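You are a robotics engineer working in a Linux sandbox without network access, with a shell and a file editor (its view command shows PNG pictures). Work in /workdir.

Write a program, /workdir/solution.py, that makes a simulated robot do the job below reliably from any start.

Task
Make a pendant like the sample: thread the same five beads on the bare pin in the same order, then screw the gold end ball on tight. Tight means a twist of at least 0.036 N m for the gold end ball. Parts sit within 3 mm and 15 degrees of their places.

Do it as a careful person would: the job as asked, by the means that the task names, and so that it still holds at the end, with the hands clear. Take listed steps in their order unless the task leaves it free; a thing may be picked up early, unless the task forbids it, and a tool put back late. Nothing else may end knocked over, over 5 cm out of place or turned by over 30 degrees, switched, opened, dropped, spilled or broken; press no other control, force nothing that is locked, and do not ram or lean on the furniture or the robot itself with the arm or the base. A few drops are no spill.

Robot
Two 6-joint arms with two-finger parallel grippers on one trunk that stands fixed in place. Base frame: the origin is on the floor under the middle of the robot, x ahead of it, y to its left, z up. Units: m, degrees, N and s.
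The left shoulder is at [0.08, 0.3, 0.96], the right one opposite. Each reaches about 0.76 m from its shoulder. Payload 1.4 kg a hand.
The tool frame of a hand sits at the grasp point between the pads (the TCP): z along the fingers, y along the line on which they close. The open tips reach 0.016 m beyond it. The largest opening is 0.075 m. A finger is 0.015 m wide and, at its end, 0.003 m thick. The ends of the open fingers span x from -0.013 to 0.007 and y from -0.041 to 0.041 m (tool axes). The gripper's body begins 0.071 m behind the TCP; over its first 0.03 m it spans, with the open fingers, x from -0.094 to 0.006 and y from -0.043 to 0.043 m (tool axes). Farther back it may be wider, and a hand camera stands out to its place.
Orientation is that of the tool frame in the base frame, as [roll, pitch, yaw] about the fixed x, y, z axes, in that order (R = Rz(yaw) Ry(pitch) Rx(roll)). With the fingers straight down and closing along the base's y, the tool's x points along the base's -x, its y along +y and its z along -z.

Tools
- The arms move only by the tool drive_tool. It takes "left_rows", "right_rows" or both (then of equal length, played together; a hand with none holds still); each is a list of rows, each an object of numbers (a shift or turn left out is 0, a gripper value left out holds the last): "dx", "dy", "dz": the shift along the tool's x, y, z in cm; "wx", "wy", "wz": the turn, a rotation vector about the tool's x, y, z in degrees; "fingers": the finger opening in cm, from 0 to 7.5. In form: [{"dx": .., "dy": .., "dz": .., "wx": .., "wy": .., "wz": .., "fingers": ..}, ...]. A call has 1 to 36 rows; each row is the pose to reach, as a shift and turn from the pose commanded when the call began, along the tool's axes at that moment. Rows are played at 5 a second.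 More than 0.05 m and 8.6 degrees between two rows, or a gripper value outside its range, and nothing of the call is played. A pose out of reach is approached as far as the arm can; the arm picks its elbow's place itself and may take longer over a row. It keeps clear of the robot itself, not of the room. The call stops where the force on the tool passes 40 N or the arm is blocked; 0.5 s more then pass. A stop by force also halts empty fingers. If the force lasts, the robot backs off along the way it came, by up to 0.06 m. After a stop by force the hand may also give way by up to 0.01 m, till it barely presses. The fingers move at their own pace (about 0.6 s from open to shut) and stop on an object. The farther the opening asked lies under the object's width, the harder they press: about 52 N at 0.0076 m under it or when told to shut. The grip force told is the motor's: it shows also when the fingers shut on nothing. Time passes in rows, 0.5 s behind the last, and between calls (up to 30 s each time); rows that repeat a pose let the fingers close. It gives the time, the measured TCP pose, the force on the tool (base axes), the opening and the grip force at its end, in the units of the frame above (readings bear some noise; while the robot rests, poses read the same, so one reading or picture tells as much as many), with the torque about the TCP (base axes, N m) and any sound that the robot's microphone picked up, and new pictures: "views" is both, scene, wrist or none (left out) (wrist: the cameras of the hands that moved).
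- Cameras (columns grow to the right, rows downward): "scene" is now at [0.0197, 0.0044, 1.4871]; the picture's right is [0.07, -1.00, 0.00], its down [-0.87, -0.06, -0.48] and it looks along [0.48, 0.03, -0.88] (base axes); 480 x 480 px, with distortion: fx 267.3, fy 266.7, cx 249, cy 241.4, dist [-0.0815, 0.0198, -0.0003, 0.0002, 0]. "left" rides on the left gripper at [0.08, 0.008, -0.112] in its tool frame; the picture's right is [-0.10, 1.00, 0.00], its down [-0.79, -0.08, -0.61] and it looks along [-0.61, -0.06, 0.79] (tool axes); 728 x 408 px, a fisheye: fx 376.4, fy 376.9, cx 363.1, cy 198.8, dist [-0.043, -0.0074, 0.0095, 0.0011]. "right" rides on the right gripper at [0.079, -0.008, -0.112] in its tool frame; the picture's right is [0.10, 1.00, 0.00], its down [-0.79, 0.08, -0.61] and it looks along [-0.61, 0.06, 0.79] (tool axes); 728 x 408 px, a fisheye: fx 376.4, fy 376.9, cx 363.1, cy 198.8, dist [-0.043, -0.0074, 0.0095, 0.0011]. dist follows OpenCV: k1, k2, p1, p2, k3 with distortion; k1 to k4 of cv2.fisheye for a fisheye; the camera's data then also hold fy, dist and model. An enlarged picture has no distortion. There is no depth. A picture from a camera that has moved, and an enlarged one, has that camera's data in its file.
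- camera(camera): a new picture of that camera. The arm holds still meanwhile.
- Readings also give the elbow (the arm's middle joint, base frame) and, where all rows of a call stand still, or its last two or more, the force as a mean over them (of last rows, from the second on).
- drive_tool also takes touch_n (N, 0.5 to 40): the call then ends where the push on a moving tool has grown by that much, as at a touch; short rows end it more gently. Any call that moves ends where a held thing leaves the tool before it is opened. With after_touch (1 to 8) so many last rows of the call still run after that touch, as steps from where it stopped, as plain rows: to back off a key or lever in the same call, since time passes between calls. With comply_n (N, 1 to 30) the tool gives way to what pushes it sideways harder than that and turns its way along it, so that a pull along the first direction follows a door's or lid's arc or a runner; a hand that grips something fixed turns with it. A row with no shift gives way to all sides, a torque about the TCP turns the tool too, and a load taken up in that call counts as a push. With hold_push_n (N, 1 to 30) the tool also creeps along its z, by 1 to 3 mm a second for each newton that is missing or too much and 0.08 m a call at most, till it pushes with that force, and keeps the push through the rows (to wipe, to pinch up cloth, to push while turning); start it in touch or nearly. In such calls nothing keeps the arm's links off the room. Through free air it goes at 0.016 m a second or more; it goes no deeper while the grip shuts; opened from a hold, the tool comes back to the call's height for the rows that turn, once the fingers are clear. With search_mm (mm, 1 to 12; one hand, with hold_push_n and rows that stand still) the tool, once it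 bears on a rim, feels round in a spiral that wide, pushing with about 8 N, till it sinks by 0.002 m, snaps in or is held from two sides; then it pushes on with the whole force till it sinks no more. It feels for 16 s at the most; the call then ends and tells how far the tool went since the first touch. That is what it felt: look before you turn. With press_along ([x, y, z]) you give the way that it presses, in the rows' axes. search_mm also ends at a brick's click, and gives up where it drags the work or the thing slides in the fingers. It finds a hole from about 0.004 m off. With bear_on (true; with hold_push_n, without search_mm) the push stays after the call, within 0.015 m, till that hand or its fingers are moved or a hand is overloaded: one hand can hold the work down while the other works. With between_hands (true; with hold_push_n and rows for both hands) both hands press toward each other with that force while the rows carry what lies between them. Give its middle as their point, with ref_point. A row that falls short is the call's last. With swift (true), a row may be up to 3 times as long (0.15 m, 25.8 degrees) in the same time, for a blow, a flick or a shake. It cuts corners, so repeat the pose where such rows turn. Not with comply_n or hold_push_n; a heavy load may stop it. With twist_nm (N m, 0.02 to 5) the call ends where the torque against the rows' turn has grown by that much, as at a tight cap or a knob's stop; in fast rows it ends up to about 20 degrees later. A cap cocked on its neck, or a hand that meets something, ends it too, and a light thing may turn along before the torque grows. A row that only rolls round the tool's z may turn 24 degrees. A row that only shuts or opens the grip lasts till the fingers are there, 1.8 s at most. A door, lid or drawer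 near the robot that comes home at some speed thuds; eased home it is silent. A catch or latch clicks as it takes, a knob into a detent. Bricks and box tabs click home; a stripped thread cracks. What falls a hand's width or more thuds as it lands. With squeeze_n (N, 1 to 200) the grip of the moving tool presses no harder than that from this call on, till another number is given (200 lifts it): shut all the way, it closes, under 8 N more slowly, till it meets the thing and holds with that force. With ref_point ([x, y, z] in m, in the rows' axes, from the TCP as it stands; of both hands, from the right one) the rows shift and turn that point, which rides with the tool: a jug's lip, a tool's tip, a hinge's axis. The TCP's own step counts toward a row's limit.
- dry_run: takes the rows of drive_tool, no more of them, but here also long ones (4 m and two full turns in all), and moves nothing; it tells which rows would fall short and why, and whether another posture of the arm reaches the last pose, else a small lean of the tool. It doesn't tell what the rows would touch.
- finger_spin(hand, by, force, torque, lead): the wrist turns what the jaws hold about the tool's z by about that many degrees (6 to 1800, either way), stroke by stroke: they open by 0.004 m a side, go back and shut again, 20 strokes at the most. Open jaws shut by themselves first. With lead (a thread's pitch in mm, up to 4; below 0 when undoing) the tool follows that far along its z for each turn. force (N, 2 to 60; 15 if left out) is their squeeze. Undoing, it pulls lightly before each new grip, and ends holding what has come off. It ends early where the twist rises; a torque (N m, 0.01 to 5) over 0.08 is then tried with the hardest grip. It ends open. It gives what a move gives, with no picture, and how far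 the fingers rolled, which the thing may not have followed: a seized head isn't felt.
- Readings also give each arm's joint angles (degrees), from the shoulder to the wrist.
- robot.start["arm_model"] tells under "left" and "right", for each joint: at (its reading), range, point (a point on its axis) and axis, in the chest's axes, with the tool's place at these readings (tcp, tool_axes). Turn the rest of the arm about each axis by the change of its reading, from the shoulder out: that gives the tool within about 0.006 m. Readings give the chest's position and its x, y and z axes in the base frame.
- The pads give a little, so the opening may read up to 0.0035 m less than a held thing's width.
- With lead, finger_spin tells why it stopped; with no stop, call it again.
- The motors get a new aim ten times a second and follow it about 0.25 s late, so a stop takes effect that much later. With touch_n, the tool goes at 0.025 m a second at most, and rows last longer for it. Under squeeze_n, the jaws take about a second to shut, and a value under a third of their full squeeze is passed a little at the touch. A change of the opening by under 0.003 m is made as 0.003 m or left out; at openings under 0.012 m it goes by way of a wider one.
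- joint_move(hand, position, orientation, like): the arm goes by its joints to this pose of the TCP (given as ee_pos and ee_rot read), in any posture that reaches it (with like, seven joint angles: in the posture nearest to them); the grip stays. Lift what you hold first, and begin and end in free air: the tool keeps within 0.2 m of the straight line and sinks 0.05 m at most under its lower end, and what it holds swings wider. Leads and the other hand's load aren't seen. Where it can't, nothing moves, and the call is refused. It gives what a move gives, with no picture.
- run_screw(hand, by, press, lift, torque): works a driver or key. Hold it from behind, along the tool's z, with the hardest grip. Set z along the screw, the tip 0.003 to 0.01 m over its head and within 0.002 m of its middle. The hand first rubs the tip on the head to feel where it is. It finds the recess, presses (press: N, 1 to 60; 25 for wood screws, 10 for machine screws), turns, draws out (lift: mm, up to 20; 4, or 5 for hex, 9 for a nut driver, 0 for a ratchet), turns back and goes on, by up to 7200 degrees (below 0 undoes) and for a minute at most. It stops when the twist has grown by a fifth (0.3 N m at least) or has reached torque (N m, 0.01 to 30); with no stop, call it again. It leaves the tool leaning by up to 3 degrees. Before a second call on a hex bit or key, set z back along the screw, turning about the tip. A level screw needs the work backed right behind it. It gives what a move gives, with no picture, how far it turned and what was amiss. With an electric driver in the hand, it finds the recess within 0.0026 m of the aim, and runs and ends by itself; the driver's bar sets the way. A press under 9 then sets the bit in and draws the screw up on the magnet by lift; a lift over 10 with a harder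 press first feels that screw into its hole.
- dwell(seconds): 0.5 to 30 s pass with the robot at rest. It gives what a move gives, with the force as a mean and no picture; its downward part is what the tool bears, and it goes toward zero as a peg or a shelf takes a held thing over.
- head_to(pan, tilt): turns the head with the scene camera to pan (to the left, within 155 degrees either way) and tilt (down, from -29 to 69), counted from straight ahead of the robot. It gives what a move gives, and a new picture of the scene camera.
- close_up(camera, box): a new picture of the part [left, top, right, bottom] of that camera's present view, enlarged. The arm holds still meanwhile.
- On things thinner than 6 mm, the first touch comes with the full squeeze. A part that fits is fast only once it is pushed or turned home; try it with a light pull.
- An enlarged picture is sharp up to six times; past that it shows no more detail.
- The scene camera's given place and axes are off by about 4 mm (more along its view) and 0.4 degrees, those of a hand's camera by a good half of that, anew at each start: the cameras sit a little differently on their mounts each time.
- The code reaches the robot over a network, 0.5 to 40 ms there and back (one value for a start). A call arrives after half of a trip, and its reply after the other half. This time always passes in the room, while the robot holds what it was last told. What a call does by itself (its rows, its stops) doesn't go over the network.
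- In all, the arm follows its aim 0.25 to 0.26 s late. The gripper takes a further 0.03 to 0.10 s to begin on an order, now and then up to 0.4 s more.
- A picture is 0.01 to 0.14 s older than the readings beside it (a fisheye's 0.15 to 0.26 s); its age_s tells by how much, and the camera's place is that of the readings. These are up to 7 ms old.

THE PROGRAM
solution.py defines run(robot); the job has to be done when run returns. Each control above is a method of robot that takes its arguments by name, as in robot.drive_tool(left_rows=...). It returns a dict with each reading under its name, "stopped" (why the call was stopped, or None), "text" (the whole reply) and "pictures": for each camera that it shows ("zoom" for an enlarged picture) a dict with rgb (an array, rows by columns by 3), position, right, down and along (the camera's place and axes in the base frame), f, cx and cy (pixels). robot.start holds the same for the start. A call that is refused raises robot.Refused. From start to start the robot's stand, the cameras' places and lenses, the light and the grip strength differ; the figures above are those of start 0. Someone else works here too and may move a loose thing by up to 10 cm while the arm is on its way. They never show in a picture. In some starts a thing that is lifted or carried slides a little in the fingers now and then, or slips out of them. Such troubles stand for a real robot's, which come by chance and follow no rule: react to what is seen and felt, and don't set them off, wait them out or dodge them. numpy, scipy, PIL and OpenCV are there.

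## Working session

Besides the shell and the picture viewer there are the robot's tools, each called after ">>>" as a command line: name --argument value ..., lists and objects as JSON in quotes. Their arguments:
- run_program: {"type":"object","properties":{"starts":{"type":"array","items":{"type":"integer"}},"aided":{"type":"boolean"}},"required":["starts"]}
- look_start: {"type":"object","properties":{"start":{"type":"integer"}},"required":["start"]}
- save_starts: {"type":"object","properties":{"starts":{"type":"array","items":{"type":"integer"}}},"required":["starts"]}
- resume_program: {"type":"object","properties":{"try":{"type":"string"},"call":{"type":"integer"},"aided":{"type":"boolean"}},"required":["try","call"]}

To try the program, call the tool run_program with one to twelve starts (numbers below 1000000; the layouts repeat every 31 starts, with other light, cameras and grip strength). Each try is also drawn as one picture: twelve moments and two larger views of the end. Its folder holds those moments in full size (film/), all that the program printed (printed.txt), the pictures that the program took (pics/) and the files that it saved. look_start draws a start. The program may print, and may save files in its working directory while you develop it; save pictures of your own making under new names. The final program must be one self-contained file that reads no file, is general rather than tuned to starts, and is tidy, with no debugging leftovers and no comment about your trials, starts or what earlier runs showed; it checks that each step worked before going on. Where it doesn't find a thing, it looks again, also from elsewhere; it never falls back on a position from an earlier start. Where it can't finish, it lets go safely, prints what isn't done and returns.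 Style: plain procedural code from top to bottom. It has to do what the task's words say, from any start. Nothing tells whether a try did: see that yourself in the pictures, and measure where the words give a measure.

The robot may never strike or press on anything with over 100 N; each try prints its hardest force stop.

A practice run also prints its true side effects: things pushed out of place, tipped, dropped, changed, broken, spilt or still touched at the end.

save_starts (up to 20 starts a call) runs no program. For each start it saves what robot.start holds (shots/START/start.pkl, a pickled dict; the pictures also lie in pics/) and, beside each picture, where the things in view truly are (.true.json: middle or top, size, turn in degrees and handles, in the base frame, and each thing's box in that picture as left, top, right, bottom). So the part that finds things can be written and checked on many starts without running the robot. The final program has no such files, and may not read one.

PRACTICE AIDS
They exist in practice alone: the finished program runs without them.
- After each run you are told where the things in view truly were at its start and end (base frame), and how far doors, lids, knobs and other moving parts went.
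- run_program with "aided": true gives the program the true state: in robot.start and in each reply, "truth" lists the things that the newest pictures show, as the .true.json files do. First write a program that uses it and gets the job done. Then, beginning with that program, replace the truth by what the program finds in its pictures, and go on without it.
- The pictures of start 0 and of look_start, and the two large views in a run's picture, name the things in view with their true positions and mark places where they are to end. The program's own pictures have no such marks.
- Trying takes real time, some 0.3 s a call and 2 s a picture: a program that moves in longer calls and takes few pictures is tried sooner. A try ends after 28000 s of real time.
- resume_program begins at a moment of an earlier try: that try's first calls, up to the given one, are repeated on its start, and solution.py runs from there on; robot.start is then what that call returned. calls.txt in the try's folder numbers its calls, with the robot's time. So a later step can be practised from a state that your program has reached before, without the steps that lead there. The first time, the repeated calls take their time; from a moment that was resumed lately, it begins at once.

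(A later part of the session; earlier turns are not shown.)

```bash
cd /workdir; cat src/a_base.py src/b_arm.py src/c_vis.py
```

```text
from functools import lru_cache, partial
from itertools import permutations

import cv2
import numpy as np
from scipy import ndimage
from scipy.optimize import least_squares
from scipy.spatial.transform import Rotation
import pickle  #D
np.set_printoptions(linewidth=200, suppress=True, precision=2)  #D
DBG = []  #D
LOG = open('dbg.txt', 'w')  #D
def log(*a): print(f"{NOW.get('time', 0):6.1f}", *a, file=LOG, flush=True)  #D
def keep(name, im): DBG.append(name); cv2.imwrite(f'd{len(DBG):03d}_{name}.jpg', im)  #D

MM = 0.001
UP = np.array([0.0, 0.0, 1.0])
OTHER = {'left': 'right', 'right': 'left'}
SIDE = {'left': 1, 'right': -1}

# The arm: its six working joints, and a dying shake of them (degrees) that outdoes their friction.
JOINTS = [0, 1, 3, 4, 5, 6]
SHAKE = np.array([(1.2, 1.2, -1.1, -1.1, 0.9, 0.9, -0.7, -0.7, 0, 0),
                  (1, -1, 1, -1, 1, -1, 0.8, -0.6, 0, 0),
                  (0, 1, 1, -1, -1, 0.8, 0.8, -0.6, 0, 0)])[[0, 1, 2, 2, 0, 2]].T * [0.37, 0.9, 0.5, 0.4, 0.3, 0.25]

# The hand, in tool axes: where a bead is held, and the pads' front corners.
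GRASP = np.array([0.0, 0.0, 0.010])
FINGER_REACH = 7.5 * MM
EMPTY = 8 * MM
PAD_CORNER = np.array([0.005, 0.0, 0.016])
FINGER_HULL = [(0.008, 0.003, 0.017), (0.007, 0.025, -0.04), (-0.05, 0.025, -0.04)]
FINGER_OUTLINES = {
    -1: [(-2.75, -7.6), (0, 0), (1.0, -0.15), (1.8, 0.1), (2.8, -0.7), (5.05, -7.6)],
    1: [(-5.4, -7.6), (-2.85, -0.5), (-1.6, 0.35), (-0.8, 0), (0, 0), (1.1, -7.6)]}

# Leaning one way the hand's camera looks at the fingertips from the side; leaning the other way,
# with the wrist rolled round, it looks straight down on them.
SIDE_TILT = 35
SIDE_JOINTS = np.array([30.0, 40, 80, 55, 90, 0])
STROKE = 40
OVERHEAD_LEAN = 25
OVERHEAD_ROLLS = (-115, -90, -65)

# The parts: radius, half axis along the bore and half height (mm), and their tone.
SHAPES = {'green': (8.0, 6.6, 5.5), 'pink': (8.0, 6.6, 5.5), 'blue': (8.0, 6.6, 5.5),
          'red': (7.0, 5.4, 4.5), 'white': (8.47, 8.3, 6.5), 'gold': (7.0, 7.0, 6.5),
          'silver': (7.25, 5.5, 4.5), 'black': (7.0, 5.4, 4.5)}
TONES = {'green': (4.84, -0.31, -0.26), 'pink': (5.08, 0.59, 0.2), 'blue': (4.9, -0.04, 0.47),
         'black': (4.57, 0.15, -0.01), 'red': (4.78, 0.75, 0), 'white': (5.32, 0.11, -0.02),
         'silver': (5.27, 0.11, -0.05), 'gold': (5.12, 0.23, -0.31)}
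FLUTES, FLUTE_DEPTH = 12, 0.035
MOUTH_RADII = (2.1, 2.88)
PIN_RADIUS = 1.5
PIN_FLAT = 0.62
PIN_LENGTH = 61 * MM
HOLDER_TO_TIP = 63 * MM
FELT_TO_TIP = 87.5 * MM
BALL_SEAT = 2 * MM
CRUISE = 32 * MM
BEAD_COUNT = 5
HEAD_VIEWS = [(0, 56), (-25, 56), (25, 56), (0, 42)]
FELT = (185, 90)
STAND_TOP = 13 * MM
STAND_HEIGHT = 10.5 * MM
HOLDER_HEIGHT = 27 * MM
HOLDER = [(17.65, 13.67, 0), (17.65, 13.67, 15), (24.5, 19.5, 15)]

NOW = {}     # the latest readings
ARMS = {}    # what is known about each arm
PLACES = {}  # where the things are
HELD = {}    # the part in the fingers: its name, and its middle and lower mouth in the tool's axes
BOARD = {'tones': {}}  # the board's middle and axes, and the tones of its beads
STANDS = {}  # each part's stand, from the pin in the board's axes; from afar a bare stand looks like some parts
BARE = []    # places at which a close look showed no part
LAST = {}  #D


class Trouble(Exception):
    """A step can't be finished."""


def unit(v):
    return np.asarray(v, float) / np.linalg.norm(v)


def rotation(degrees):
    return cv2.Rodrigues(np.radians(np.asarray(degrees, float)))[0]


def turn_of(R):
    return Rotation.from_matrix(R).as_rotvec(degrees=True)


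def attitude(yaw, tilt=SIDE_TILT):
    """Fingers down, leaning by tilt toward the heading yaw."""
    return rotation([0, 0, yaw]) @ rotation([0, -tilt, 0]) @ np.diag([-1.0, 1.0, -1.0])


# ---------------------------------------------------------------- the arms

def chain(hand, q, point=(0, 0, 0)):
    """Place of a point of the tool, the tool's axes and their Jacobian at the joint angles q."""
    model = ARMS[hand]['model']
    R, shift = np.array(NOW['chest axes'], float).T, ARMS[hand]['chest']
    axes, pivots = [], []
    for i, angle in zip(JOINTS, q):
        axis, pivot = unit(R @ model['axis'][i]), R @ model['point'][i] + shift
        turn = rotation(axis * (angle - model['at'][i]))
        R, shift = turn @ R, turn @ (shift - pivot) + pivot
        axes.append(axis)
        pivots.append(pivot)
    tool = R @ np.transpose(model['tool_axes'])
    place = R @ model['tcp'] + shift + tool @ point
    return place, tool, np.c_[np.radians(np.cross(axes, place - np.array(pivots))), axes].T


def joints_for(hand, place, tool, q, point=(0, 0, 0)):
    for _ in range(12):
        p, R, jacobian = chain(hand, q, point)
        step = np.linalg.solve(jacobian, np.r_[place - p, turn_of(tool @ R.T)])
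        q = q + step / max(1, np.abs(step).max() / 15)
        if np.abs(step).max() < 0.002:
            return q
    raise Trouble(f'the {hand} hand does not reach that far')


def read_pose(hand):
    return (np.array(NOW[hand + '_ee_pos']),
            Rotation.from_euler('xyz', NOW[hand + '_ee_rot'], degrees=True).as_matrix())


def true_pose(hand, point=GRASP):
    """Where a point of the tool is once the joints' zero errors are allowed for."""
    return chain(hand, ARMS[hand]['q'] + ARMS[hand]['zero'], point)[:2]


def note(reply):
    NOW.update(reply)
    for hand, arm in ARMS.items():
        arm['q'] = joints_for(hand, *read_pose(hand), np.array(NOW[hand + '_joint angles'])[JOINTS])
    return reply


def in_rows(hand, path):
    """A path of joint angles, with more of them wherever a step is too long for one row."""
    steps = [ARMS[hand]['aim']]
    for q in path:
        (p0, R0, _), (p, R, _) = chain(hand, steps[-1]), chain(hand, q)
        count = 1 + int(max(np.linalg.norm(p - p0) / 0.04, np.linalg.norm(turn_of(R0.T @ R)) / 7))
        steps += list(np.linspace(steps[-1], q, count + 1)[1:])
    return steps[1:]


def play(robot, hand, path, opening=None, **options):
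    """Command a path of joint angles. Gives the reason why it was cut short, if it was."""
    arm, path = ARMS[hand], in_rows(hand, path)
    for k in range(0, len(path), 36):
        p0, R0, _ = chain(hand, arm['aim'])
        rows = []
        for q in path[k:k + 36]:
            p, R, _ = chain(hand, q)
            row = np.r_[R0.T @ (p - p0) * 100, turn_of(R0.T @ R)].tolist()
            rows.append(dict(zip(('dx', 'dy', 'dz', 'wx', 'wy', 'wz'), row)))
        if opening is not None:
            rows[0]['fingers'] = float(opening * 100)
        stopped = note(robot.drive_tool(**{hand + '_rows': rows}, **options))['stopped']
        arm['aim'] = arm['q'] if stopped else q
        if stopped:
            log('   stopped', hand, stopped)  #D
            return stopped
    return None


def move(robot, hand, path, opening=None):
    stopped = play(robot, hand, path, opening)
    if stopped:
        raise Trouble(f'the {hand} arm was stopped: {stopped}')


def aimed_pose(hand, point=GRASP):
    return chain(hand, ARMS[hand]['aim'] + ARMS[hand]['zero'], point)[:2]


def held_up(hand):
    """Whether the hand bears on something: it stays higher over its aim than friction explains."""
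    return true_pose(hand)[0][2] - aimed_pose(hand)[0][2] > 11 * MM


def path_through(hand, poses, point=GRASP):
    arm = ARMS[hand]
    q, path = arm['aim'] + arm['zero'], []
    for place, tool in poses:
        q = joints_for(hand, place, tool, q, point)
        path.append(q - arm['zero'])
    return path


def line(start, end, pace):
    """Poses along a straight line with an even turn."""
    turn = turn_of(end[1] @ start[1].T)
    count = 1 + int(max(np.linalg.norm(end[0] - start[0]) / pace, np.linalg.norm(turn) / 6))
    return [(start[0] + share * (end[0] - start[0]), rotation(share * turn) @ start[1])
            for share in np.arange(1, count + 1) / count]


def travel(robot, hand, stops, opening=None, pace=0.025, point=GRASP):
    """Carry a point of the tool along straight lines through some poses (place, axes)."""
    poses = [aimed_pose(hand, point)]
    for stop in stops:
        poses += line(poses[-1], stop, pace)
    move(robot, hand, path_through(hand, poses[1:] + poses[-1:], point), opening)


def settle(robot, hand, q):
    """Aim at joint angles near by and shake the joints about them, so that they rest in the middle of their play."""
    move(robot, hand, q + SHAKE)


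def set_fingers(robot, hand, opening, **options):
    play(robot, hand, [ARMS[hand]['aim']] * 3, opening, **options)
    log('   fingers', hand, opening, NOW[hand + '_opening'], NOW[hand + '_finger_force'], NOW['stopped'] or '', [l for l in NOW['text'].split('\n') if 'sound' in l or 'hear' in l])  #D
    return NOW[hand + '_opening']


def heading(hand, place):
    """The yaw in which the arm stretches toward a place."""
    reach = place - ARMS[hand]['chest'] - ARMS[hand]['model']['point'][0]
    return np.degrees(np.arctan2(reach[1], reach[0]))


def overhead(hand, place, point=GRASP, roll=None):
    """The joint angles to ask for that put a point of the tool at a place, with the camera right above it."""
    roll = roll or ARMS[hand]['roll']

    def misfit(q):
        p, R, _ = chain(hand, np.r_[q, roll] + ARMS[hand]['zero'], point)
        return np.r_[(p - place) * 5, R[2, 1], R[2, 0] - np.sin(np.radians(OVERHEAD_LEAN))]
    low, high = np.array(ARMS[hand]['model']['range'])[JOINTS[:5]].T
    return np.r_[least_squares(misfit, [40, 40, 80, 55, 115], bounds=(low + 12, high - 2)).x, roll]


def swing(robot, hand, q, opening=None):
    """Go to other joint angles through free air."""
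    start = ARMS[hand]['aim']
    count = 1 + int(np.linalg.norm((q - start) * [1.4, 1.4, 1.2, 1, 1, 1]) / 5)
    move(robot, hand, [start + (q - start) * min(1, k / count) for k in range(1, count + 2)], opening)


def glide(robot, hand, places, opening=None, pace=0.02):
    """Carry the grasp point through some places, with the camera above it all the way."""
    points = [aimed_pose(hand)[0]]
    for place in places:
        points += list(np.linspace(points[-1], place, 2 + int(np.linalg.norm(place - points[-1]) / pace))[1:])
    move(robot, hand, [overhead(hand, point) for point in points[1:] + points[-1:]], opening)


def above(place):
    """The point over a place at which the fingers clear everything on the board."""
    return np.r_[place[:2], max(place[2], PLACES['pin'][2] + CRUISE)]


def rise(robot, hand):
    """Go straight up till the hand is clear; from there on its wrist has the usual roll."""
    place, tool = aimed_pose(hand)
    if abs(ARMS[hand]['aim'][5] - ARMS[hand]['roll']) < 10:
        glide(robot, hand, [above(place)], pace=6 * MM)
    else:
        travel(robot, hand, [(above(place), tool)], pace=6 * MM)
    ARMS[hand]['roll'] = OVERHEAD_ROLLS[0]


def park(robot, hand):
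    """Take the hand out to its side, where it hides nothing from the head."""
    if not ARMS[hand]['parked']:
        if 'pin' in PLACES:
            rise(robot, hand)
        swing(robot, hand, overhead(hand, ARMS[hand]['chest'] + [0.33, 0.41 * SIDE[hand], 0.01]))
        ARMS[hand]['parked'] = True


# ---------------------------------------------------------------- pictures

def project(pic, points):
    d = np.asarray(points, float) - pic['position']
    depth = np.maximum(d @ pic['along'], 1e-6)
    a, b = d @ pic['right'] / depth, d @ pic['down'] / depth
    r, k, scale = np.hypot(a, b) + 1e-9, pic.get('dist'), 1
    if pic.get('model') == 'fisheye':
        t = np.arctan(r)
        scale = t * (1 + k[0] * t ** 2 + k[1] * t ** 4 + k[2] * t ** 6 + k[3] * t ** 8) / r
    elif k is not None:
        scale = 1 + k[0] * r ** 2 + k[1] * r ** 4
    return np.stack([pic['cx'] + pic['f'] * a * scale, pic['cy'] + pic.get('fy', pic['f']) * b * scale], -1)


def placed(hand, pic):
    """A hand's picture, with its camera where the arm's corrected model has it."""
    eye, tool = true_pose(hand, ARMS[hand]['eye'])
    return {**pic, 'position': eye, **{key: tool @ axis for key, axis in ARMS[hand]['view'].items()}}


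def enlarge(robot, name, camera, point, radius):
    rows, columns = camera['rgb'].shape[:2]
    half = radius / np.linalg.norm(point - camera['position']) * camera['f']
    half = int(np.clip(half, max(rows, columns) / 12, rows / 2))
    u, v = np.clip(project(camera, point), half, [columns - half, rows - half]).astype(int).tolist()
    reply = note(robot.close_up(camera=name, box=[u - half, v - half, u + half, v + half]))
    NOW['seen truth'] = reply.get('truth', [])  #D
    return reply['pictures']['zoom']


def look(robot, hand, point, radius=0.02):
    """An enlarged picture of what lies round a point, from a hand's camera."""
    return placed(hand, enlarge(robot, hand, placed(hand, ARMS[hand]['camera']), point, radius))


def view_axes(pic, point, up=UP):
    ray = unit(point - pic['position'])
    across = unit(np.cross(ray, up))
    return across, np.cross(ray, across), ray


def facing(pic, point, half, step, up=UP):
    """The picture redrawn as seen straight toward a point, at step metres a pixel there."""
    across, down, _ = view_axes(pic, point, up)
    n = int(round(half / step))
    grid = np.arange(-n, n + 1) * step
    uv = project(pic, point + grid[None, :, None] * across + grid[:, None, None] * down).astype(np.float32)
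    rgb = pic['rgb'].astype(np.float32)
    shrink = step * pic['f'] / np.linalg.norm(point - pic['position'])
    if shrink > 1.3:
        rgb = cv2.GaussianBlur(rgb, (0, 0), 0.4 * shrink)
    return np.clip(cv2.remap(rgb, uv[..., 0], uv[..., 1], cv2.INTER_CUBIC, borderMode=cv2.BORDER_REPLICATE), 0, 255)


def at_height(pic, point, height):
    """The points of the same rays that lie at a height."""
    ray = point - pic['position']
    return pic['position'] + ray * (height - pic['position'][2]) / ray[..., 2:]


def edge_maps(image, sigma, bins=24):
    """How clear an edge runs through each pixel, for each of so many directions."""
    g = cv2.GaussianBlur(np.log(image + 30), (0, 0), sigma)
    grey = g.mean(2, keepdims=True)
    g = np.concatenate([grey, 1.5 * (g - grey)], 2)
    gx, gy = cv2.Sobel(g, cv2.CV_32F, 1, 0) * sigma / 8, cv2.Sobel(g, cv2.CV_32F, 0, 1) * sigma / 8
    xx, yy, xy = (gx * gx).sum(2), (gy * gy).sum(2), (gx * gy).sum(2)
    size = np.sqrt(xx + yy) + 1e-6
    strength = size / (0.006 + np.sqrt(cv2.GaussianBlur(xx + yy, (0, 0), 3 * sigma)) + 0.5 * size)
    cos2, sin2 = (xx - yy) / size ** 2, 2 * xy / size ** 2
    return [(strength * np.maximum(cos2 * np.cos(a) + sin2 * np.sin(a), 0) ** 3).astype(np.float32)
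            for a in np.arange(bins) * 2 * np.pi / bins]


def tones(image):
    """Brightness, redness and blueness, all logarithmic."""
    g = np.log(image + 8.0)
    return np.stack([g.mean(-1), g[..., 0] - g[..., 1], g[..., 2] - g[..., 1]], -1)


def unlikeness(seen, tone):
    return np.linalg.norm((seen - tone) / [0.25, 0.09, 0.09], axis=-1)


def likeness(image, tone, step):
    """How well the best small patch near each pixel has a tone; a glint spoils only some of them."""
    size = 2 * int(2.5 * MM / step) + 1
    alike = 1 / (1 + (unlikeness(tones(cv2.medianBlur(image.astype(np.uint8), size)), tone) / 2.2) ** 4)
    return cv2.dilate(alike, cv2.getStructuringElement(cv2.MORPH_ELLIPSE, (size, size)))


def match(pic, point, outlines, search, step, scales=(1,), up=UP, tone=None, tag=None):
    """Find one of some outlines (rows of x, y, normal angle, weight) near a point.

    Gives its place, as far away as its size tells, and a score from 0 to 1.
    """
    trials = [(outline, scale) for outline in outlines for scale in scales]
    reach = max(np.abs(outline[:, :2]).max() * scale for outline, scale in trials)
    image = facing(pic, point, search + reach + 4 * step, step, up)
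    distance = np.linalg.norm(point - pic['position'])
    maps = edge_maps(image, max(1.0, 0.9 * distance / pic['f'] / step))
    n, m = len(image) // 2, int(round(search / step))
    score = np.zeros((len(trials), 2 * m + 1, 2 * m + 1), np.float32)
    for k, (outline, scale) in enumerate(trials):
        bins = np.round(outline[:, 2] / np.pi * len(maps)).astype(int) % len(maps)
        for (x, y), b, weight in zip(outline[:, :2] * scale / step + n, bins, outline[:, 3] / outline[:, 3].sum()):
            score[k] += weight * cv2.getRectSubPix(maps[b], score.shape[1:], (float(x), float(y)))
    if tone is not None:
        score *= likeness(image, tone, step)[n - m:n + m + 1, n - m:n + m + 1]
    k, i, j = np.unravel_index(score.argmax(), score.shape)
    outline, scale = trials[k]
    across, down, _ = view_axes(pic, point, up)
    seen = point + (j - m) * step * across + (i - m) * step * down
    if tag:  #D
        o = image.astype(np.uint8)[:, :, ::-1].copy()  #D
        for x in outline[:, :2] * scale / step + n + [j - m, i - m]: cv2.circle(o, tuple(np.round(x).astype(int)), 1 if n > 120 else 0, (0, 255, 255), -1)  #D
        o = cv2.resize(o, (300, 300), interpolation=cv2.INTER_AREA); cv2.putText(o, f'{len(DBG) + 1} {tag} {score.max():.2f}', (2, 14), 0, 0.5, (0, 255, 0)); keep(tag, o)  #D
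    return pic['position'] + unit(seen - pic['position']) * distance / scale, float(score.max())


def spread(share, count):
    """Scales about 1."""
    return 1 + np.linspace(-share, share, count)


def polyline(corners, spacing=0.2):
    """Outline rows along some corners (mm)."""
    rows = []
    for a, b in zip(np.array(corners[:-1], float), np.array(corners[1:], float)):
        count = max(2, int(np.linalg.norm(b - a) / spacing))
        normal = np.arctan2(a[0] - b[0], b[1] - a[1])
        rows += [[*(a + (b - a) * (i + 0.5) / count) * MM, normal, 1] for i in range(count)]
    return np.array(rows)


def rings(*radii):
    """Outline rows of circles (mm) about one middle."""
    angle = (np.arange(48) + 0.5) * 2 * np.pi / 48
    return np.vstack([np.c_[r * MM * np.cos(angle), r * MM * np.sin(angle), angle, np.ones(48)] for r in radii])


def flattened(pic, point, others):
    """Where other points appear (mm) in the view straight toward a point."""
    across, down, ray = view_axes(pic, point)
    d = np.asarray(others) - pic['position']
    return np.stack([d @ across, d @ down], -1) / (d @ ray)[..., None] * ((point - pic['position']) @ ray) / MM


def half_height(name):
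    return SHAPES[name][2] * MM


def bead_outlines(name, pic, point):
    """The silhouettes that an upright bead can show; a fluted one has several."""
    radius, half_axis, half_height = SHAPES[name]
    t = np.linspace(-1, 1, 41) * np.arcsin(half_height / half_axis)
    r, z = radius * np.cos(t), half_axis * np.sin(t)
    angle = (np.arange(96) + 0.5) * 2 * np.pi / 96
    nx, ny = np.cos(angle), np.sin(angle)
    s = unit(point - pic['position']) @ UP
    c, flat = np.sqrt(1 - s * s), np.hypot(nx, ny * s)
    i = np.argmax(flat[:, None] * r + (ny * c)[:, None] * z, 1)
    rim = np.c_[r[i] * nx / flat, r[i] * ny * s * s / flat + z[i] * c] * MM
    if name != 'silver' or c > 0.4:
        return [np.c_[rim, angle, np.ones(96)]]
    waves = [FLUTES * angle + phase for phase in np.arange(8) * np.pi / 4]
    return [np.c_[rim * (1 + FLUTE_DEPTH * np.cos(wave))[:, None], angle + FLUTES * FLUTE_DEPTH * np.sin(wave), np.ones(96)]
            for wave in waves]


def refine_bead(pic, name, point, search):
    """A bead's middle near a point, as far away as its size tells, and the score."""
    seen, _ = match(pic, point, bead_outlines(name, pic, point), search, 0.13 * MM, spread(0.03, 5))
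    return match(pic, seen, bead_outlines(name, pic, seen), 0.4 * MM, 0.05 * MM, spread(0.015, 7), tag=name)


def spot_bead(name, pic, point, search):
    """Roughly where a bead is, told from others by its tone, and the score."""
    seen, score = match(pic, point, bead_outlines(name, pic, point)[::2], search, 0.4 * MM, spread(0.04, 3), tone=TONES[name])
    return at_height(pic, seen, point[2]), score


def find_bead(pic, name, point, search):
    """A bead's middle, at the height of the point near which it is sought, and the score."""
    seen, score = refine_bead(pic, name, spot_bead(name, pic, point, search)[0], 2 * MM)
    alike = likeness(facing(pic, seen, 5 * MM, 0.5 * MM), TONES[name], 0.5 * MM)[10, 10]
    return at_height(pic, seen, point[2]), score * min(1, 2 * alike)


def find_tip(pic, tip, search):
    """The tip of the pin from above: a small flat within the rim of its cone."""
    seen, _ = match(pic, tip, [rings(PIN_FLAT, PIN_FLAT, PIN_RADIUS)], search, 0.07 * MM)
    seen, score = match(pic, seen, [rings(PIN_FLAT, PIN_FLAT, PIN_RADIUS)], 0.3 * MM, 0.04 * MM, tag='tip')
    return at_height(pic, seen, tip[2]), score


def outside(outline, *covers):
    """The rows of an outline that the hull of some others doesn't hide."""
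    hull = cv2.convexHull((np.vstack(covers)[:, :2] / MM).astype(np.float32))
    return outline[[cv2.pointPolygonTest(hull, (x, y), True) < -0.3 for x, y in outline[:, :2] / MM]]


def plate_outline(pic, top, plate, spacing):
    """The edges of a level rectangle (half length, half width, drop; mm) of a holder."""
    corners = np.array([(1, 1, -1), (1, -1, -1), (-1, -1, -1), (-1, 1, -1), (1, 1, -1)]) * plate * MM
    return polyline(flattened(pic, top, top + corners @ BOARD['axes'].T), spacing)


def spot_holder(pic, top, search, step=0.6 * MM):
    """Roughly where the middle of a holder's top is, and the score."""
    upper, lower, foot = [plate_outline(pic, top, plate, 1.5) for plate in HOLDER]
    seen, score = match(pic, top, [np.r_[upper, outside(foot, upper, lower)]], search, step, spread(0.02, 3))
    return at_height(pic, seen, top[2]), score


def crossing(sightings):
    """The point nearest to several rays, each given by the camera's place and a point on it."""
    across = [np.eye(3) - np.outer(unit(b - a), unit(b - a)) for a, b in sightings]
    return np.linalg.solve(sum(across), sum(m @ b for m, (_, b) in zip(across, sightings)))
```

```bash
cd /workdir; cat src/d_cal.py src/e_survey.py
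```

```text
# ---------------------------------------------------------------- calibration

def wake(robot):
    NOW.update(robot.start)
    for hand in OTHER:
        camera, (origin, tool) = robot.start['pictures'][hand], read_pose(hand)
        ARMS[hand] = {'model': robot.start['arm_model'][hand], 'chest': np.array(NOW['chest position']),
                      'zero': np.zeros(6), 'sightings': [], 'parked': False, 'roll': OVERHEAD_ROLLS[0],
                      'camera': camera, 'eye': tool.T @ (camera['position'] - origin),
                      'view': {key: tool.T @ camera[key] for key in ('right', 'down', 'along')}}
    note(robot.start)
    for arm in ARMS.values():
        arm['aim'] = arm['q']


def calibrate_mount(robot, hand):
    """Find out from the hand's own fingertips where its camera truly sits."""
    corner, tool = true_pose(hand, PAD_CORNER)
    pic = look(robot, hand, corner, 0.028)
    gap = NOW[hand + '_opening'] + 0.5 * MM
    found = []
    for way, corners in FINGER_OUTLINES.items():
        outline = polyline(np.array(corners) * [SIDE[hand], 1])
        outline[:, 3] = 1 / (1 - outline[:, 1] / (2 * MM))
        point = corner + tool[:, 1] * way * SIDE[hand] * gap / 2
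        point, _ = match(pic, point, [outline], 11 * MM, 0.15 * MM, up=-tool[:, 2])
        point, _ = match(pic, point, [outline], 0.5 * MM, 0.04 * MM, up=-tool[:, 2], tag='tip')
        found.append(point)
    span = found[1] - found[0]
    scale = gap / np.linalg.norm(span)
    seen = pic['position'] + (np.mean(found, 0) - pic['position']) * scale
    log('mount', hand, tool.T @ (corner - seen) / MM, scale, tool.T @ span / MM)  #D
    if abs(scale - 1) > 0.14 or abs(unit(span) @ tool[:, 1]) < 0.998:
        return False
    ARMS[hand]['eye'] = ARMS[hand]['eye'] + tool.T @ (corner - seen)
    return True


def record(hand, place, pic, point, ranged=False):
    """A sighting of a known place: the joint angles, and the ray to it in the tool's axes."""
    return place, ARMS[hand]['q'], true_pose(hand)[1].T @ (point - pic['position']), ranged


def fit_zeros(hand, sightings, expected=0, leeway=5):
    """Find the joints' zero errors that make the rays meet their places. Gives each ray's miss."""
    def misfit(zero):
        rows = []
        for place, q, ray, ranged in sightings:
            eye, tool, _ = chain(hand, q + zero, ARMS[hand]['eye'])
            miss = tool.T @ (place - eye) - ray
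            rows.append(miss if ranged else np.cross(miss, unit(ray)))
        return np.r_[np.ravel(rows) / MM, (zero - expected) / leeway]
    fit = least_squares(misfit, ARMS[hand]['zero'], loss='cauchy', f_scale=2)
    ARMS[hand]['zero'] = fit.x
    misses = np.linalg.norm(fit.fun[:-6].reshape(-1, 3), axis=1) * MM
    log('zeros', hand, fit.x, (misses / MM).round(1))  #D
    return misses


def sight_beads(robot, hand):
    """Correct the arm's model by the loose parts that its camera shows."""
    arm = ARMS[hand]
    raw = note(robot.camera(camera=hand))['pictures'][hand]
    for search in (12 * MM if len(arm['sightings']) > 2 else 45 * MM, 8 * MM):
        pic, fresh = placed(hand, raw), []
        for name in [name for name in SHAPES if name in PLACES]:
            if (np.abs(project(pic, PLACES[name]) / pic['rgb'].shape[1::-1] - 0.5) < 0.47).all():
                point, score = find_bead(pic, name, PLACES[name], search)
                log('    sight', name, round(score, 2), ((point - PLACES[name]) / MM)[:2])  #D
                if score > 0.27:
                    fresh.append(record(hand, PLACES[name], pic, point))
        misses = fit_zeros(hand, fresh + arm['sightings'])
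    arm['sightings'] += [sighting for sighting, miss in zip(fresh, misses) if miss < 3 * MM]


def track_holder(hand, pic, top, search, scales=(1,)):
    """The middle of the holder's top, from those of its edges that the fingers leave in sight."""
    origin, tool = true_pose(hand, np.zeros(3))
    half = NOW[hand + '_opening'] / 2
    fingers = origin + np.array([(x, side * (half + y), z) for side in (-1, 1) for x, y, z in FINGER_HULL]) @ tool.T
    for reach, step, sizes in ((search, 0.3 * MM, (1,)), (0.8 * MM, 0.1 * MM, scales)):
        upper, lower, foot = [plate_outline(pic, top, plate, 0.5) for plate in HOLDER]
        outline = np.r_[upper, outside(foot, upper, lower)] if reach == search else upper
        outline = outside(outline, flattened(pic, top, fingers) * MM)
        if len(outline) < 30:
            return top, 0
        top, score = match(pic, top, [outline], reach, step, sizes, tag='holder')
    return top, score


def over_pin(hand, height):
    """The place of the grasp point, that high over the tip, that puts the camera right above the pin."""
    tool = chain(hand, overhead(hand, PLACES['pin']) + ARMS[hand]['zero'])[1]
    return PLACES['pin'] - 0.02 * unit(tool[:, 2] * [1, 1, 0]) + height * UP


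def register(robot, hand):
    """Fit the arm's model to the board: to the bearings of the beads, and to the size of the holder."""
    arm, top = ARMS[hand], PLACES['pin'] - HOLDER_TO_TIP * UP
    for shift in ((0, 0, 0), (0, 0.03, 0), (0, -0.03, 0.02), (-0.04, 0, 0.02)):
        swing(robot, hand, overhead(hand, over_pin(hand, 0.05) + shift), 0.075)
        sight_beads(robot, hand)
        if len(arm['sightings']) < 4:
            continue
        glide(robot, hand, [over_pin(hand, CRUISE)], 0.03)
        pic = look(robot, hand, top, 0.036)
        seen, score = track_holder(hand, pic, top, 10 * MM, spread(0.04, 33))
        log('holder', (seen - top) / MM, round(score, 2))  #D
        if score > 0.4:
            fit_zeros(hand, arm['sightings'] + [record(hand, top, pic, seen, ranged=True)])
            return
    arm.update(sightings=[], zero=np.zeros(6))
    raise Trouble(f'the {hand} hand did not find the board')


# ---------------------------------------------------------------- the survey

def find_board(pic):
    """The purple board is the bluest wide patch before the robot; its size tells how high it lies."""
    step = 1 * MM
    x, y = np.mgrid[0.15:0.85:step, -0.6:0.6:step]
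    guess = NOW['chest position'][2] - 0.15
    uv = project(pic, np.dstack([x, y, np.full_like(x, guess)])).astype(np.float32)
    blueness = tones(pic['rgb'])[..., 2].astype(np.float32)
    blueness = cv2.remap(blueness, uv[..., 0], uv[..., 1], cv2.INTER_LINEAR, borderValue=-1)
    smooth = cv2.blur(blueness, (81, 81))
    i, j = np.unravel_index(smooth.argmax(), smooth.shape)
    patch = ndimage.binary_fill_holes(cv2.blur(blueness, (3, 3)) > smooth[i, j] - 0.13)
    labels = ndimage.label(cv2.morphologyEx(patch.astype(np.uint8), cv2.MORPH_OPEN, np.ones((31, 31))))[0]
    corners = cv2.boxPoints(cv2.minAreaRect(np.argwhere(labels == labels[i, j]).astype(np.float32)))
    corners = np.c_[corners * step + [x[0, 0], y[0, 0]], np.full(4, guess)]
    short, long = sorted(np.diff(corners[:3], axis=0), key=np.linalg.norm)
    scales = np.array(FELT) * 2 * MM / [np.linalg.norm(long), np.linalg.norm(short)]
    log('board', scales)  #D
    if abs(scales[0] / scales[1] - 1) > 0.08 or abs(scales[0] - 1) > 0.3:
        return False
    BOARD['middle'] = pic['position'] + (corners.mean(0) - pic['position']) * scales[0]
    BOARD['axes'] = rotation([0, 0, np.degrees(np.arctan2(long[1], long[0])) % 180])
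    return True


def scan(tiles, spot, height, taken):
    """Spot a thing cell by cell over the board: the best place, with its picture, clear of some taken lines."""
    finds = []
    for along in np.linspace(-5, 5, 6) / 6 * FELT[0] * MM:
        for across in np.linspace(-2, 2, 3) / 3 * FELT[1] * MM:
            pic = tiles[int(along > 0)]
            place, score = spot(pic, BOARD['middle'] + BOARD['axes'] @ [along, across, height], 32 * MM)
            clear = [np.linalg.norm(flattened(pic, place, np.linspace(foot, top, 12)), axis=1).min() > radius
                     for foot, top, radius in taken]
            if all(clear) and (np.abs((place - BOARD['middle']) @ BOARD['axes'][:, :2]) / MM < FELT).all():
                finds.append((score, place, pic))
    return max(finds, key=lambda find: find[0])[1:]


def stand_of(name):
    """Where the middle of a part is while it sits on its stand."""
    return PLACES['pin'] + BOARD['axes'] @ STANDS[name]


def on_felt(name):
    return PLACES[name][2] < stand_of(name)[2] - STAND_HEIGHT / 2


def map_things(tiles, loose):
    """Find the two holders and the loose parts. At first, the holder with a gold ball over it bears the sample."""
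    taken, holders = [], []
    for _ in range(2):
        top, pic = scan(tiles, spot_holder, HOLDER_HEIGHT, taken)
        top, score = spot_holder(pic, top, 3 * MM, 0.2 * MM)
        log('holder', top / MM, round(score, 2))  #D
        if score < 0.3:
            return False
        tip = top + HOLDER_TO_TIP * UP
        taken += [(top - HOLDER_HEIGHT * UP, top, 28), (top, tip, 12)]
        holders.append((find_bead(pic, 'gold', tip, 5 * MM)[1], tip))
    log('balls', np.array([h[0] for h in holders]))  #D
    (_, pin), (_, sample) = sorted(holders, key=lambda holder: holder[0])
    if (sample - pin) @ BOARD.setdefault('toward sample', sample - pin) < 0:
        pin, sample = sample, pin
    PLACES.clear()
    PLACES.update(pin=pin, sample=sample)
    for name in loose:
        others = BARE + [stand_of(other) for other in STANDS if other != name]
        barred = taken + [(other, other, 8) for other in others]
        place, pic = scan(tiles, partial(spot_bead, name), STAND_TOP + half_height(name), barred)
        place, score = find_bead(pic, name, place, 2 * MM)
        log('survey', name, place / MM, round(score, 2))  #D
        if score > 0.3:
            STANDS.setdefault(name, (place - pin) @ BOARD['axes'])
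            fallen = np.linalg.norm((place - stand_of(name))[:2]) > 8 * MM
            PLACES[name] = at_height(pic, place, place[2] - fallen * STAND_HEIGHT)
            if name != 'gold':
                BOARD['tones'].setdefault(name, band_tone(pic, name, place))
    return True


def band_tone(pic, name, place):
    """The tone of that part of a bead which stays in sight with another on top of it."""
    step = 0.2 * MM
    image = facing(pic, place, 9 * MM, step)
    rim = bead_outlines(name, pic, place)[0][:, :2]
    cover = rim + (flattened(pic, place, place + 2 * half_height(name) * UP) + [0, 1]) * MM
    band = np.zeros(image.shape[:2], np.uint8)
    for corners, value in ((0.85 * rim, 1), (cover, 0)):
        cv2.fillConvexPoly(band, np.round(corners / step + len(image) // 2).astype(np.int32), value)
    return np.median(tones(image)[band > 0], 0)


def read_stack(robot, tip):
    """The beads of a finished pendant from the bottom up, told by the tones of the loose ones."""
    pic = enlarge(robot, 'scene', BOARD['view'], tip, 0.1)
    score = find_bead(pic, 'gold', tip, 3 * MM)[1]

    @lru_cache(None)
    def difference(name, level):
        return band_tone(pic, name, tip + (level - PIN_LENGTH + half_height(name)) * UP) - BOARD['tones'][name]

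    def misfit(order):
        levels = np.cumsum([0] + [2 * half_height(name) for name in order]).round(4)
        differences = np.array([difference(name, level) for name, level in zip(order, levels)])
        return unlikeness(differences, [np.clip(np.median(differences[:, 0]), -0.2, 0), 0, 0]).clip(0, 3).mean()

    ranked = sorted(permutations(BOARD['tones'], BEAD_COUNT), key=misfit)
    log('stack', round(score, 2), [(''.join(n[0] + n[2] for n in o), round(misfit(o), 2)) for o in ranked[:3]])  #D
    if ranked and score > 0.15 and misfit(ranked[0]) < min(1.3, misfit(ranked[1]) - 0.05):
        return list(ranked[0])
    return None


def survey(robot, loose=(), wanted=(), first=0):
    """Look over the board with the head's camera, from other angles too while a wanted part is not seen."""
    for hand in OTHER:
        park(robot, hand)
    mapped = False
    for pan, tilt in HEAD_VIEWS[first:] + HEAD_VIEWS[:first]:
        wide = BOARD['view'] = note(robot.head_to(pan=pan, tilt=tilt))['pictures']['scene']
        if not (find_board(wide) and find_board(enlarge(robot, 'scene', wide, BOARD['middle'], 0.25))):
            continue
        half = BOARD['axes'][:, 0] * FELT[0] * MM / 2
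        tiles = [enlarge(robot, 'scene', wide, BOARD['middle'] + side * half + 0.02 * UP, 0.135) for side in (-1, 1)]
        mapped = map_things(tiles, loose) or mapped
        if mapped and set(wanted) <= set(PLACES):
            break
    if not mapped:
        raise Trouble('the board with its two holders was not found')
```

```bash
cd /workdir; cat src/f_pick.py src/g_thread.py
```

```text
# ---------------------------------------------------------------- picking

def patience(k):
    """The share of a miss to correct at the k-th try: each rest scatters, so the misses are averaged."""
    return max(0.35, 1 / (1 + 0.6 * k))


def clearance(hand, roll, name, place):
    """How far the open hand, sent to a place for a part, stays from other things; small ones may be brushed."""
    origin, tool, _ = chain(hand, overhead(hand, place, roll=roll) + ARMS[hand]['zero'])
    if np.linalg.norm(origin + tool @ GRASP - place) > 2 * MM:
        return -1
    posts = [stand_of(other) - 6 * MM * UP for other in STANDS if other != name or on_felt(name)]
    things = [(posts + [PLACES[other] for other in STANDS if other != name and other in PLACES], -5)]
    plates = np.array([(i * a, j * b, -c) for a, b, c in HOLDER for i in (-1, 0, 1) for j in (-1, 0, 1)])
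    for tip in (PLACES['pin'], PLACES['sample']):
        top = tip - HOLDER_TO_TIP * UP
        things += [(np.linspace(top, tip, 8), 9), (top + plates @ BOARD['axes'].T * MM, 0)]
    gaps = []
    for points, radius in things:
        x, y, z = ((points - origin) @ tool / MM).T
        faces = [z - 16, x - 6, -94 - x, (z - 20 - x) / np.sqrt(2), np.abs(y) - np.minimum(43, 24 - 0.4 * z)]
        gaps.append(np.max(faces, 0).min() - radius)
    return min(gaps) * MM


def roomiest(hand, name):
    """The room that a hand has by a part on the felt, counted up to what is plenty, and the wrist's roll for it."""
    rooms = [min(clearance(hand, roll, name, PLACES[name]), 15 * MM) for roll in OVERHEAD_ROLLS]
    log('room', name, hand, np.array(rooms) / MM)  #D
    return max(rooms), OVERHEAD_ROLLS[np.argmax(rooms)]


def approach(robot, hand, name):
    """Look down on a loose part from close by. Gives its middle."""
    if name not in PLACES:
        raise Trouble(f'the {name} part is nowhere on the board')
    place = PLACES[name]
    glide(robot, hand, [above(aimed_pose(hand)[0]), above(place)], 0.03)
    if on_felt(name):
        room, ARMS[hand]['roll'] = roomiest(hand, name)
        if room < 0:
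            raise Trouble(f'the fingers have no room by the {name} part')
    glide(robot, hand, [place + 0.035 * UP])
    pic = look(robot, hand, place, 0.034)
    seen, score = find_bead(pic, name, place, 20 * MM)
    log('first', name, round(score, 2), 'vs map', (seen - place)[:2] / MM, truth_of(name))  #D
    if score < 0.3:
        BARE.append(place)
        raise Trouble(f'the {name} part is not where it was')
    return refine_bead(pic, name, seen, 1 * MM)[0]


def pick(robot, hand, name):
    """Take a part from its stand or from the felt, as near its middle as may be, so that it stays upright."""
    part, heights = approach(robot, hand, name), []
    aim = part + 0.01 * UP
    glide(robot, hand, [aim], pace=8 * MM)
    for k in range(-1, 25):
        settle(robot, hand, overhead(hand, aim))
        if held_up(hand):
            raise Trouble(f'something keeps the fingers from the {name} part')
        pic = look(robot, hand, part)
        seen, score = refine_bead(pic, name, part, 6 * MM)
        if score < 0.3:
            raise Trouble(f'the {name} part is not where it was')
        heights.append(seen[2])
        part = at_height(pic, seen, np.mean(heights))
        place, tool = true_pose(hand)
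        miss = part + on_felt(name) * (FINGER_REACH - half_height(name)) * UP - place
        log('pick', name, 'miss', miss / MM, round(miss @ tool[:, 1] / MM, 2), 'score', round(score, 2), 'size', round((seen - PLACES[name])[2] / MM, 1))  #D
        slack = ((0.4 if name == 'gold' else 0.6) + 0.03 * k) * MM
        centred = abs(miss @ tool[:, 1]) < slack and np.linalg.norm(miss[:2]) < 3 * slack
        if centred and abs(miss[2]) < (1.5 if on_felt(name) else 2) * MM + slack:
            break
        aim = aim + miss * patience(max(k, 0))
    else:
        raise Trouble(f'the fingers did not settle round the {name} part')
    if set_fingers(robot, hand, 0, squeeze_n=10) < EMPTY:
        set_fingers(robot, hand, 0.03)
        raise Trouble(f'the fingers missed the {name} part')
    place, tool = true_pose(hand)
    HELD.update(name=name, hand=hand, middle=GRASP + tool.T @ (part - place))
    log('  gripped', HELD['middle'] / MM, truth_of(name))  #D
    del PLACES[name]
    glide(robot, hand, [aimed_pose(hand)[0] + 0.02 * UP], pace=4 * MM)


def put_down(robot, hand):
    """Set the held part on the free felt in front of the pin's holder."""
    rest = PLACES['pin'] + BOARD['axes'] @ [0, 0.06, FINGER_REACH - FELT_TO_TIP]
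    rise(robot, hand)
    glide(robot, hand, [above(rest), rest + 0.015 * UP])
    glide(robot, hand, [rest], pace=3 * MM)
    settle(robot, hand, ARMS[hand]['aim'])
    set_fingers(robot, hand, 0.026)
    HELD.clear()


def watch_part(hand, pic):
    """Note where the held part sits in the fingers. If it has shifted, its upper mouth tells its tilt."""
    name = HELD['name']
    if NOW[hand + '_opening'] < EMPTY:
        raise Trouble(f'the {name} part is not in the fingers')
    place, tool = true_pose(hand, HELD['middle'])
    seen, score = refine_bead(pic, name, place, 5 * MM)
    middle = seen if abs(seen[2] - place[2]) > 4 * MM else at_height(pic, seen, place[2])
    LAST['score'], LAST['size'] = round(score, 2), (seen - place)[2] / MM  #D
    HELD['middle'] = HELD['middle'] + tool.T @ (middle - place)
    if np.linalg.norm(HELD['middle'] - HELD.get('checked at', 0)) > 0.8 * MM:
        top, clear = middle + half_height(name) * UP, 1
        if name != 'gold':
            seen, clear = match(pic, top, [rings(*MOUTH_RADII)], 2.5 * MM, 0.06 * MM, tag='mouth')
            top = at_height(pic, seen, top[2])
            log('     mouth', round(clear, 2), 'tilt', np.degrees((top - middle)[:2] / half_height(name)))  #D
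        HELD.update({'axis': tool.T @ (top - middle), 'checked at': HELD['middle'], 'askew': clear < 0.33})
    HELD['mouth'] = HELD['middle'] - HELD['axis']


# ---------------------------------------------------------------- threading

def sight_pin(robot, hand):
    """From right above, with the held part beside the pin: the holder's top and the pin's tip."""
    place = over_pin(hand, 0.021)
    rise(robot, hand)
    glide(robot, hand, [above(place), place])
    pic = look(robot, hand, 0.7 * PLACES['pin'] + 0.3 * place, 0.028)
    top, score = track_holder(hand, pic, PLACES['pin'] - HOLDER_TO_TIP * UP, 12 * MM, spread(0.03, 25))
    tip, clear = find_tip(pic, top + HOLDER_TO_TIP * UP, 7 * MM)
    log('pin', HELD['name'], 'top', (top + HOLDER_TO_TIP * UP - PLACES['pin'])[:2] / MM, round(score, 2), 'z', round((top[2] + HOLDER_TO_TIP - PLACES['pin'][2]) / MM, 1), 'lean', (tip - top)[:2] / MM, round(clear, 2))  #D
    if score < 0.4 or clear < 0.36:
        raise Trouble('the pin is not where it was')
    watch_part(hand, pic)
    return top, tip


def shoulder_drop(hand):
    """The shoulder's turn, and the hand's way, for each metre that this joint alone lowers the hand."""
    way = chain(hand, ARMS[hand]['q'], GRASP)[2][:3, 1]
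    return np.array([0, -1, 0, 0, 0, 0]) / way[2], -way / way[2]


def landing(robot, hand, top, tip):
    """How high the held part's mouth is over the hidden tip, and the shift that would make it land there."""
    pic = look(robot, hand, 0.4 * top + 0.6 * tip, 0.026)
    watch_part(hand, pic)
    seen, score = track_holder(hand, pic, top, 9 * MM)
    if score < 0.4:
        raise Trouble('the pin is not where it was')
    miss = tip + at_height(pic, seen, top[2]) - top - true_pose(hand, HELD['mouth'])[0]
    log('  gap', round(-miss[2] / MM, 1), 'off', (miss + min(miss[2], 0) * shoulder_drop(hand)[1])[:2] / MM, 'lag', round((true_pose(hand)[0] - aimed_pose(hand)[0])[2] / MM, 1), 'holder', round(score, 2), (seen - top)[:2] / MM, 'held', HELD['middle'] / MM, LAST['score'], 'size', round(LAST['size'], 1), truth_of(HELD['name']))  #D
    return -miss[2], (miss + min(miss[2], 0) * shoulder_drop(hand)[1])[:2]


def lower(robot, hand, top, tip):
    """Let the part down by the shoulder alone, which strays least: a bead till it is well on, the ball till it sits.

    Gives whether it got there. A ball that is stopped right over the pin sits on it, and would carry it off.
    """
    ball = HELD['name'] == 'gold'
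    for step in [7 * MM] + [3 * MM] * 12:
        move(robot, hand, ARMS[hand]['aim'] + np.outer((0.5, 1), step * shoulder_drop(hand)[0]))
        gap, off = landing(robot, hand, top, tip)
        stray = np.linalg.norm(off)
        if held_up(hand):
            return gap < ((0.5 if stray < 1.8 * MM else -2) if ball else -5) * MM
        if gap < -half_height(HELD['name']) - (6 if ball else 3.5) * MM:
            return True
        if gap > 0 and stray > (1.4 if gap > 2 * MM else 2) * MM:
            return False
    return False


def align(robot, hand, top, tip):
    """Bring the held part to rest over the tip. Gives whether that worked."""
    aim = tip + 0.011 * UP
    for k in range(20):
        settle(robot, hand, overhead(hand, aim, HELD['mouth']))
        gap, off = landing(robot, hand, top, tip)
        if gap < 12 * MM and np.linalg.norm(off) < (0.7 + 0.03 * k) * MM:
            return not HELD['askew']
        aim = aim + patience(k) * np.r_[off, 8.5 * MM - gap]
    return False


def thread(robot, hand):
    """Set the held part on the pin and let it go. One that won't go on is put down, to be gripped anew."""
    name = HELD['name']
    for _ in range(6):
        top, tip = sight_pin(robot, hand)
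        if HELD['askew']:
            break
        if align(robot, hand, top, tip) and lower(robot, hand, top, tip):
            set_fingers(robot, hand, 0.028)
            HELD.clear()
            rise(robot, hand)
            return
        log('FAILED attempt')  #D
    put_down(robot, hand)
    raise Trouble(f'the {name} part did not go on the pin')


def on_pin(robot, hand, name, level):
    """Whether the topmost thing on the pin has a part's outline and tone, with its middle that high over the tip."""
    expected = PLACES['pin'] + level * UP
    pic = look(robot, hand, expected, 0.026)
    seen, score = find_bead(pic, name, expected, 14 * MM)
    image = facing(pic, seen, 0.85 * SHAPES[name][0] * MM, 0.25 * MM)
    radii = np.hypot(*(np.indices(image.shape[:2]) / (len(image) // 2) - 1))
    tone = np.median(tones(image)[(radii > 0.6) & (radii < 1)], 0)
    excess = unlikeness(tone, TONES[name]) - unlikeness(tone, list(TONES.values())).min()
    log('RESULT', name, truth_of(name), 'tone', round(excess, 2), round(score, 2), (seen - expected)[:2] / MM)  #D
    return score > 0.33 and excess < 1.6
```

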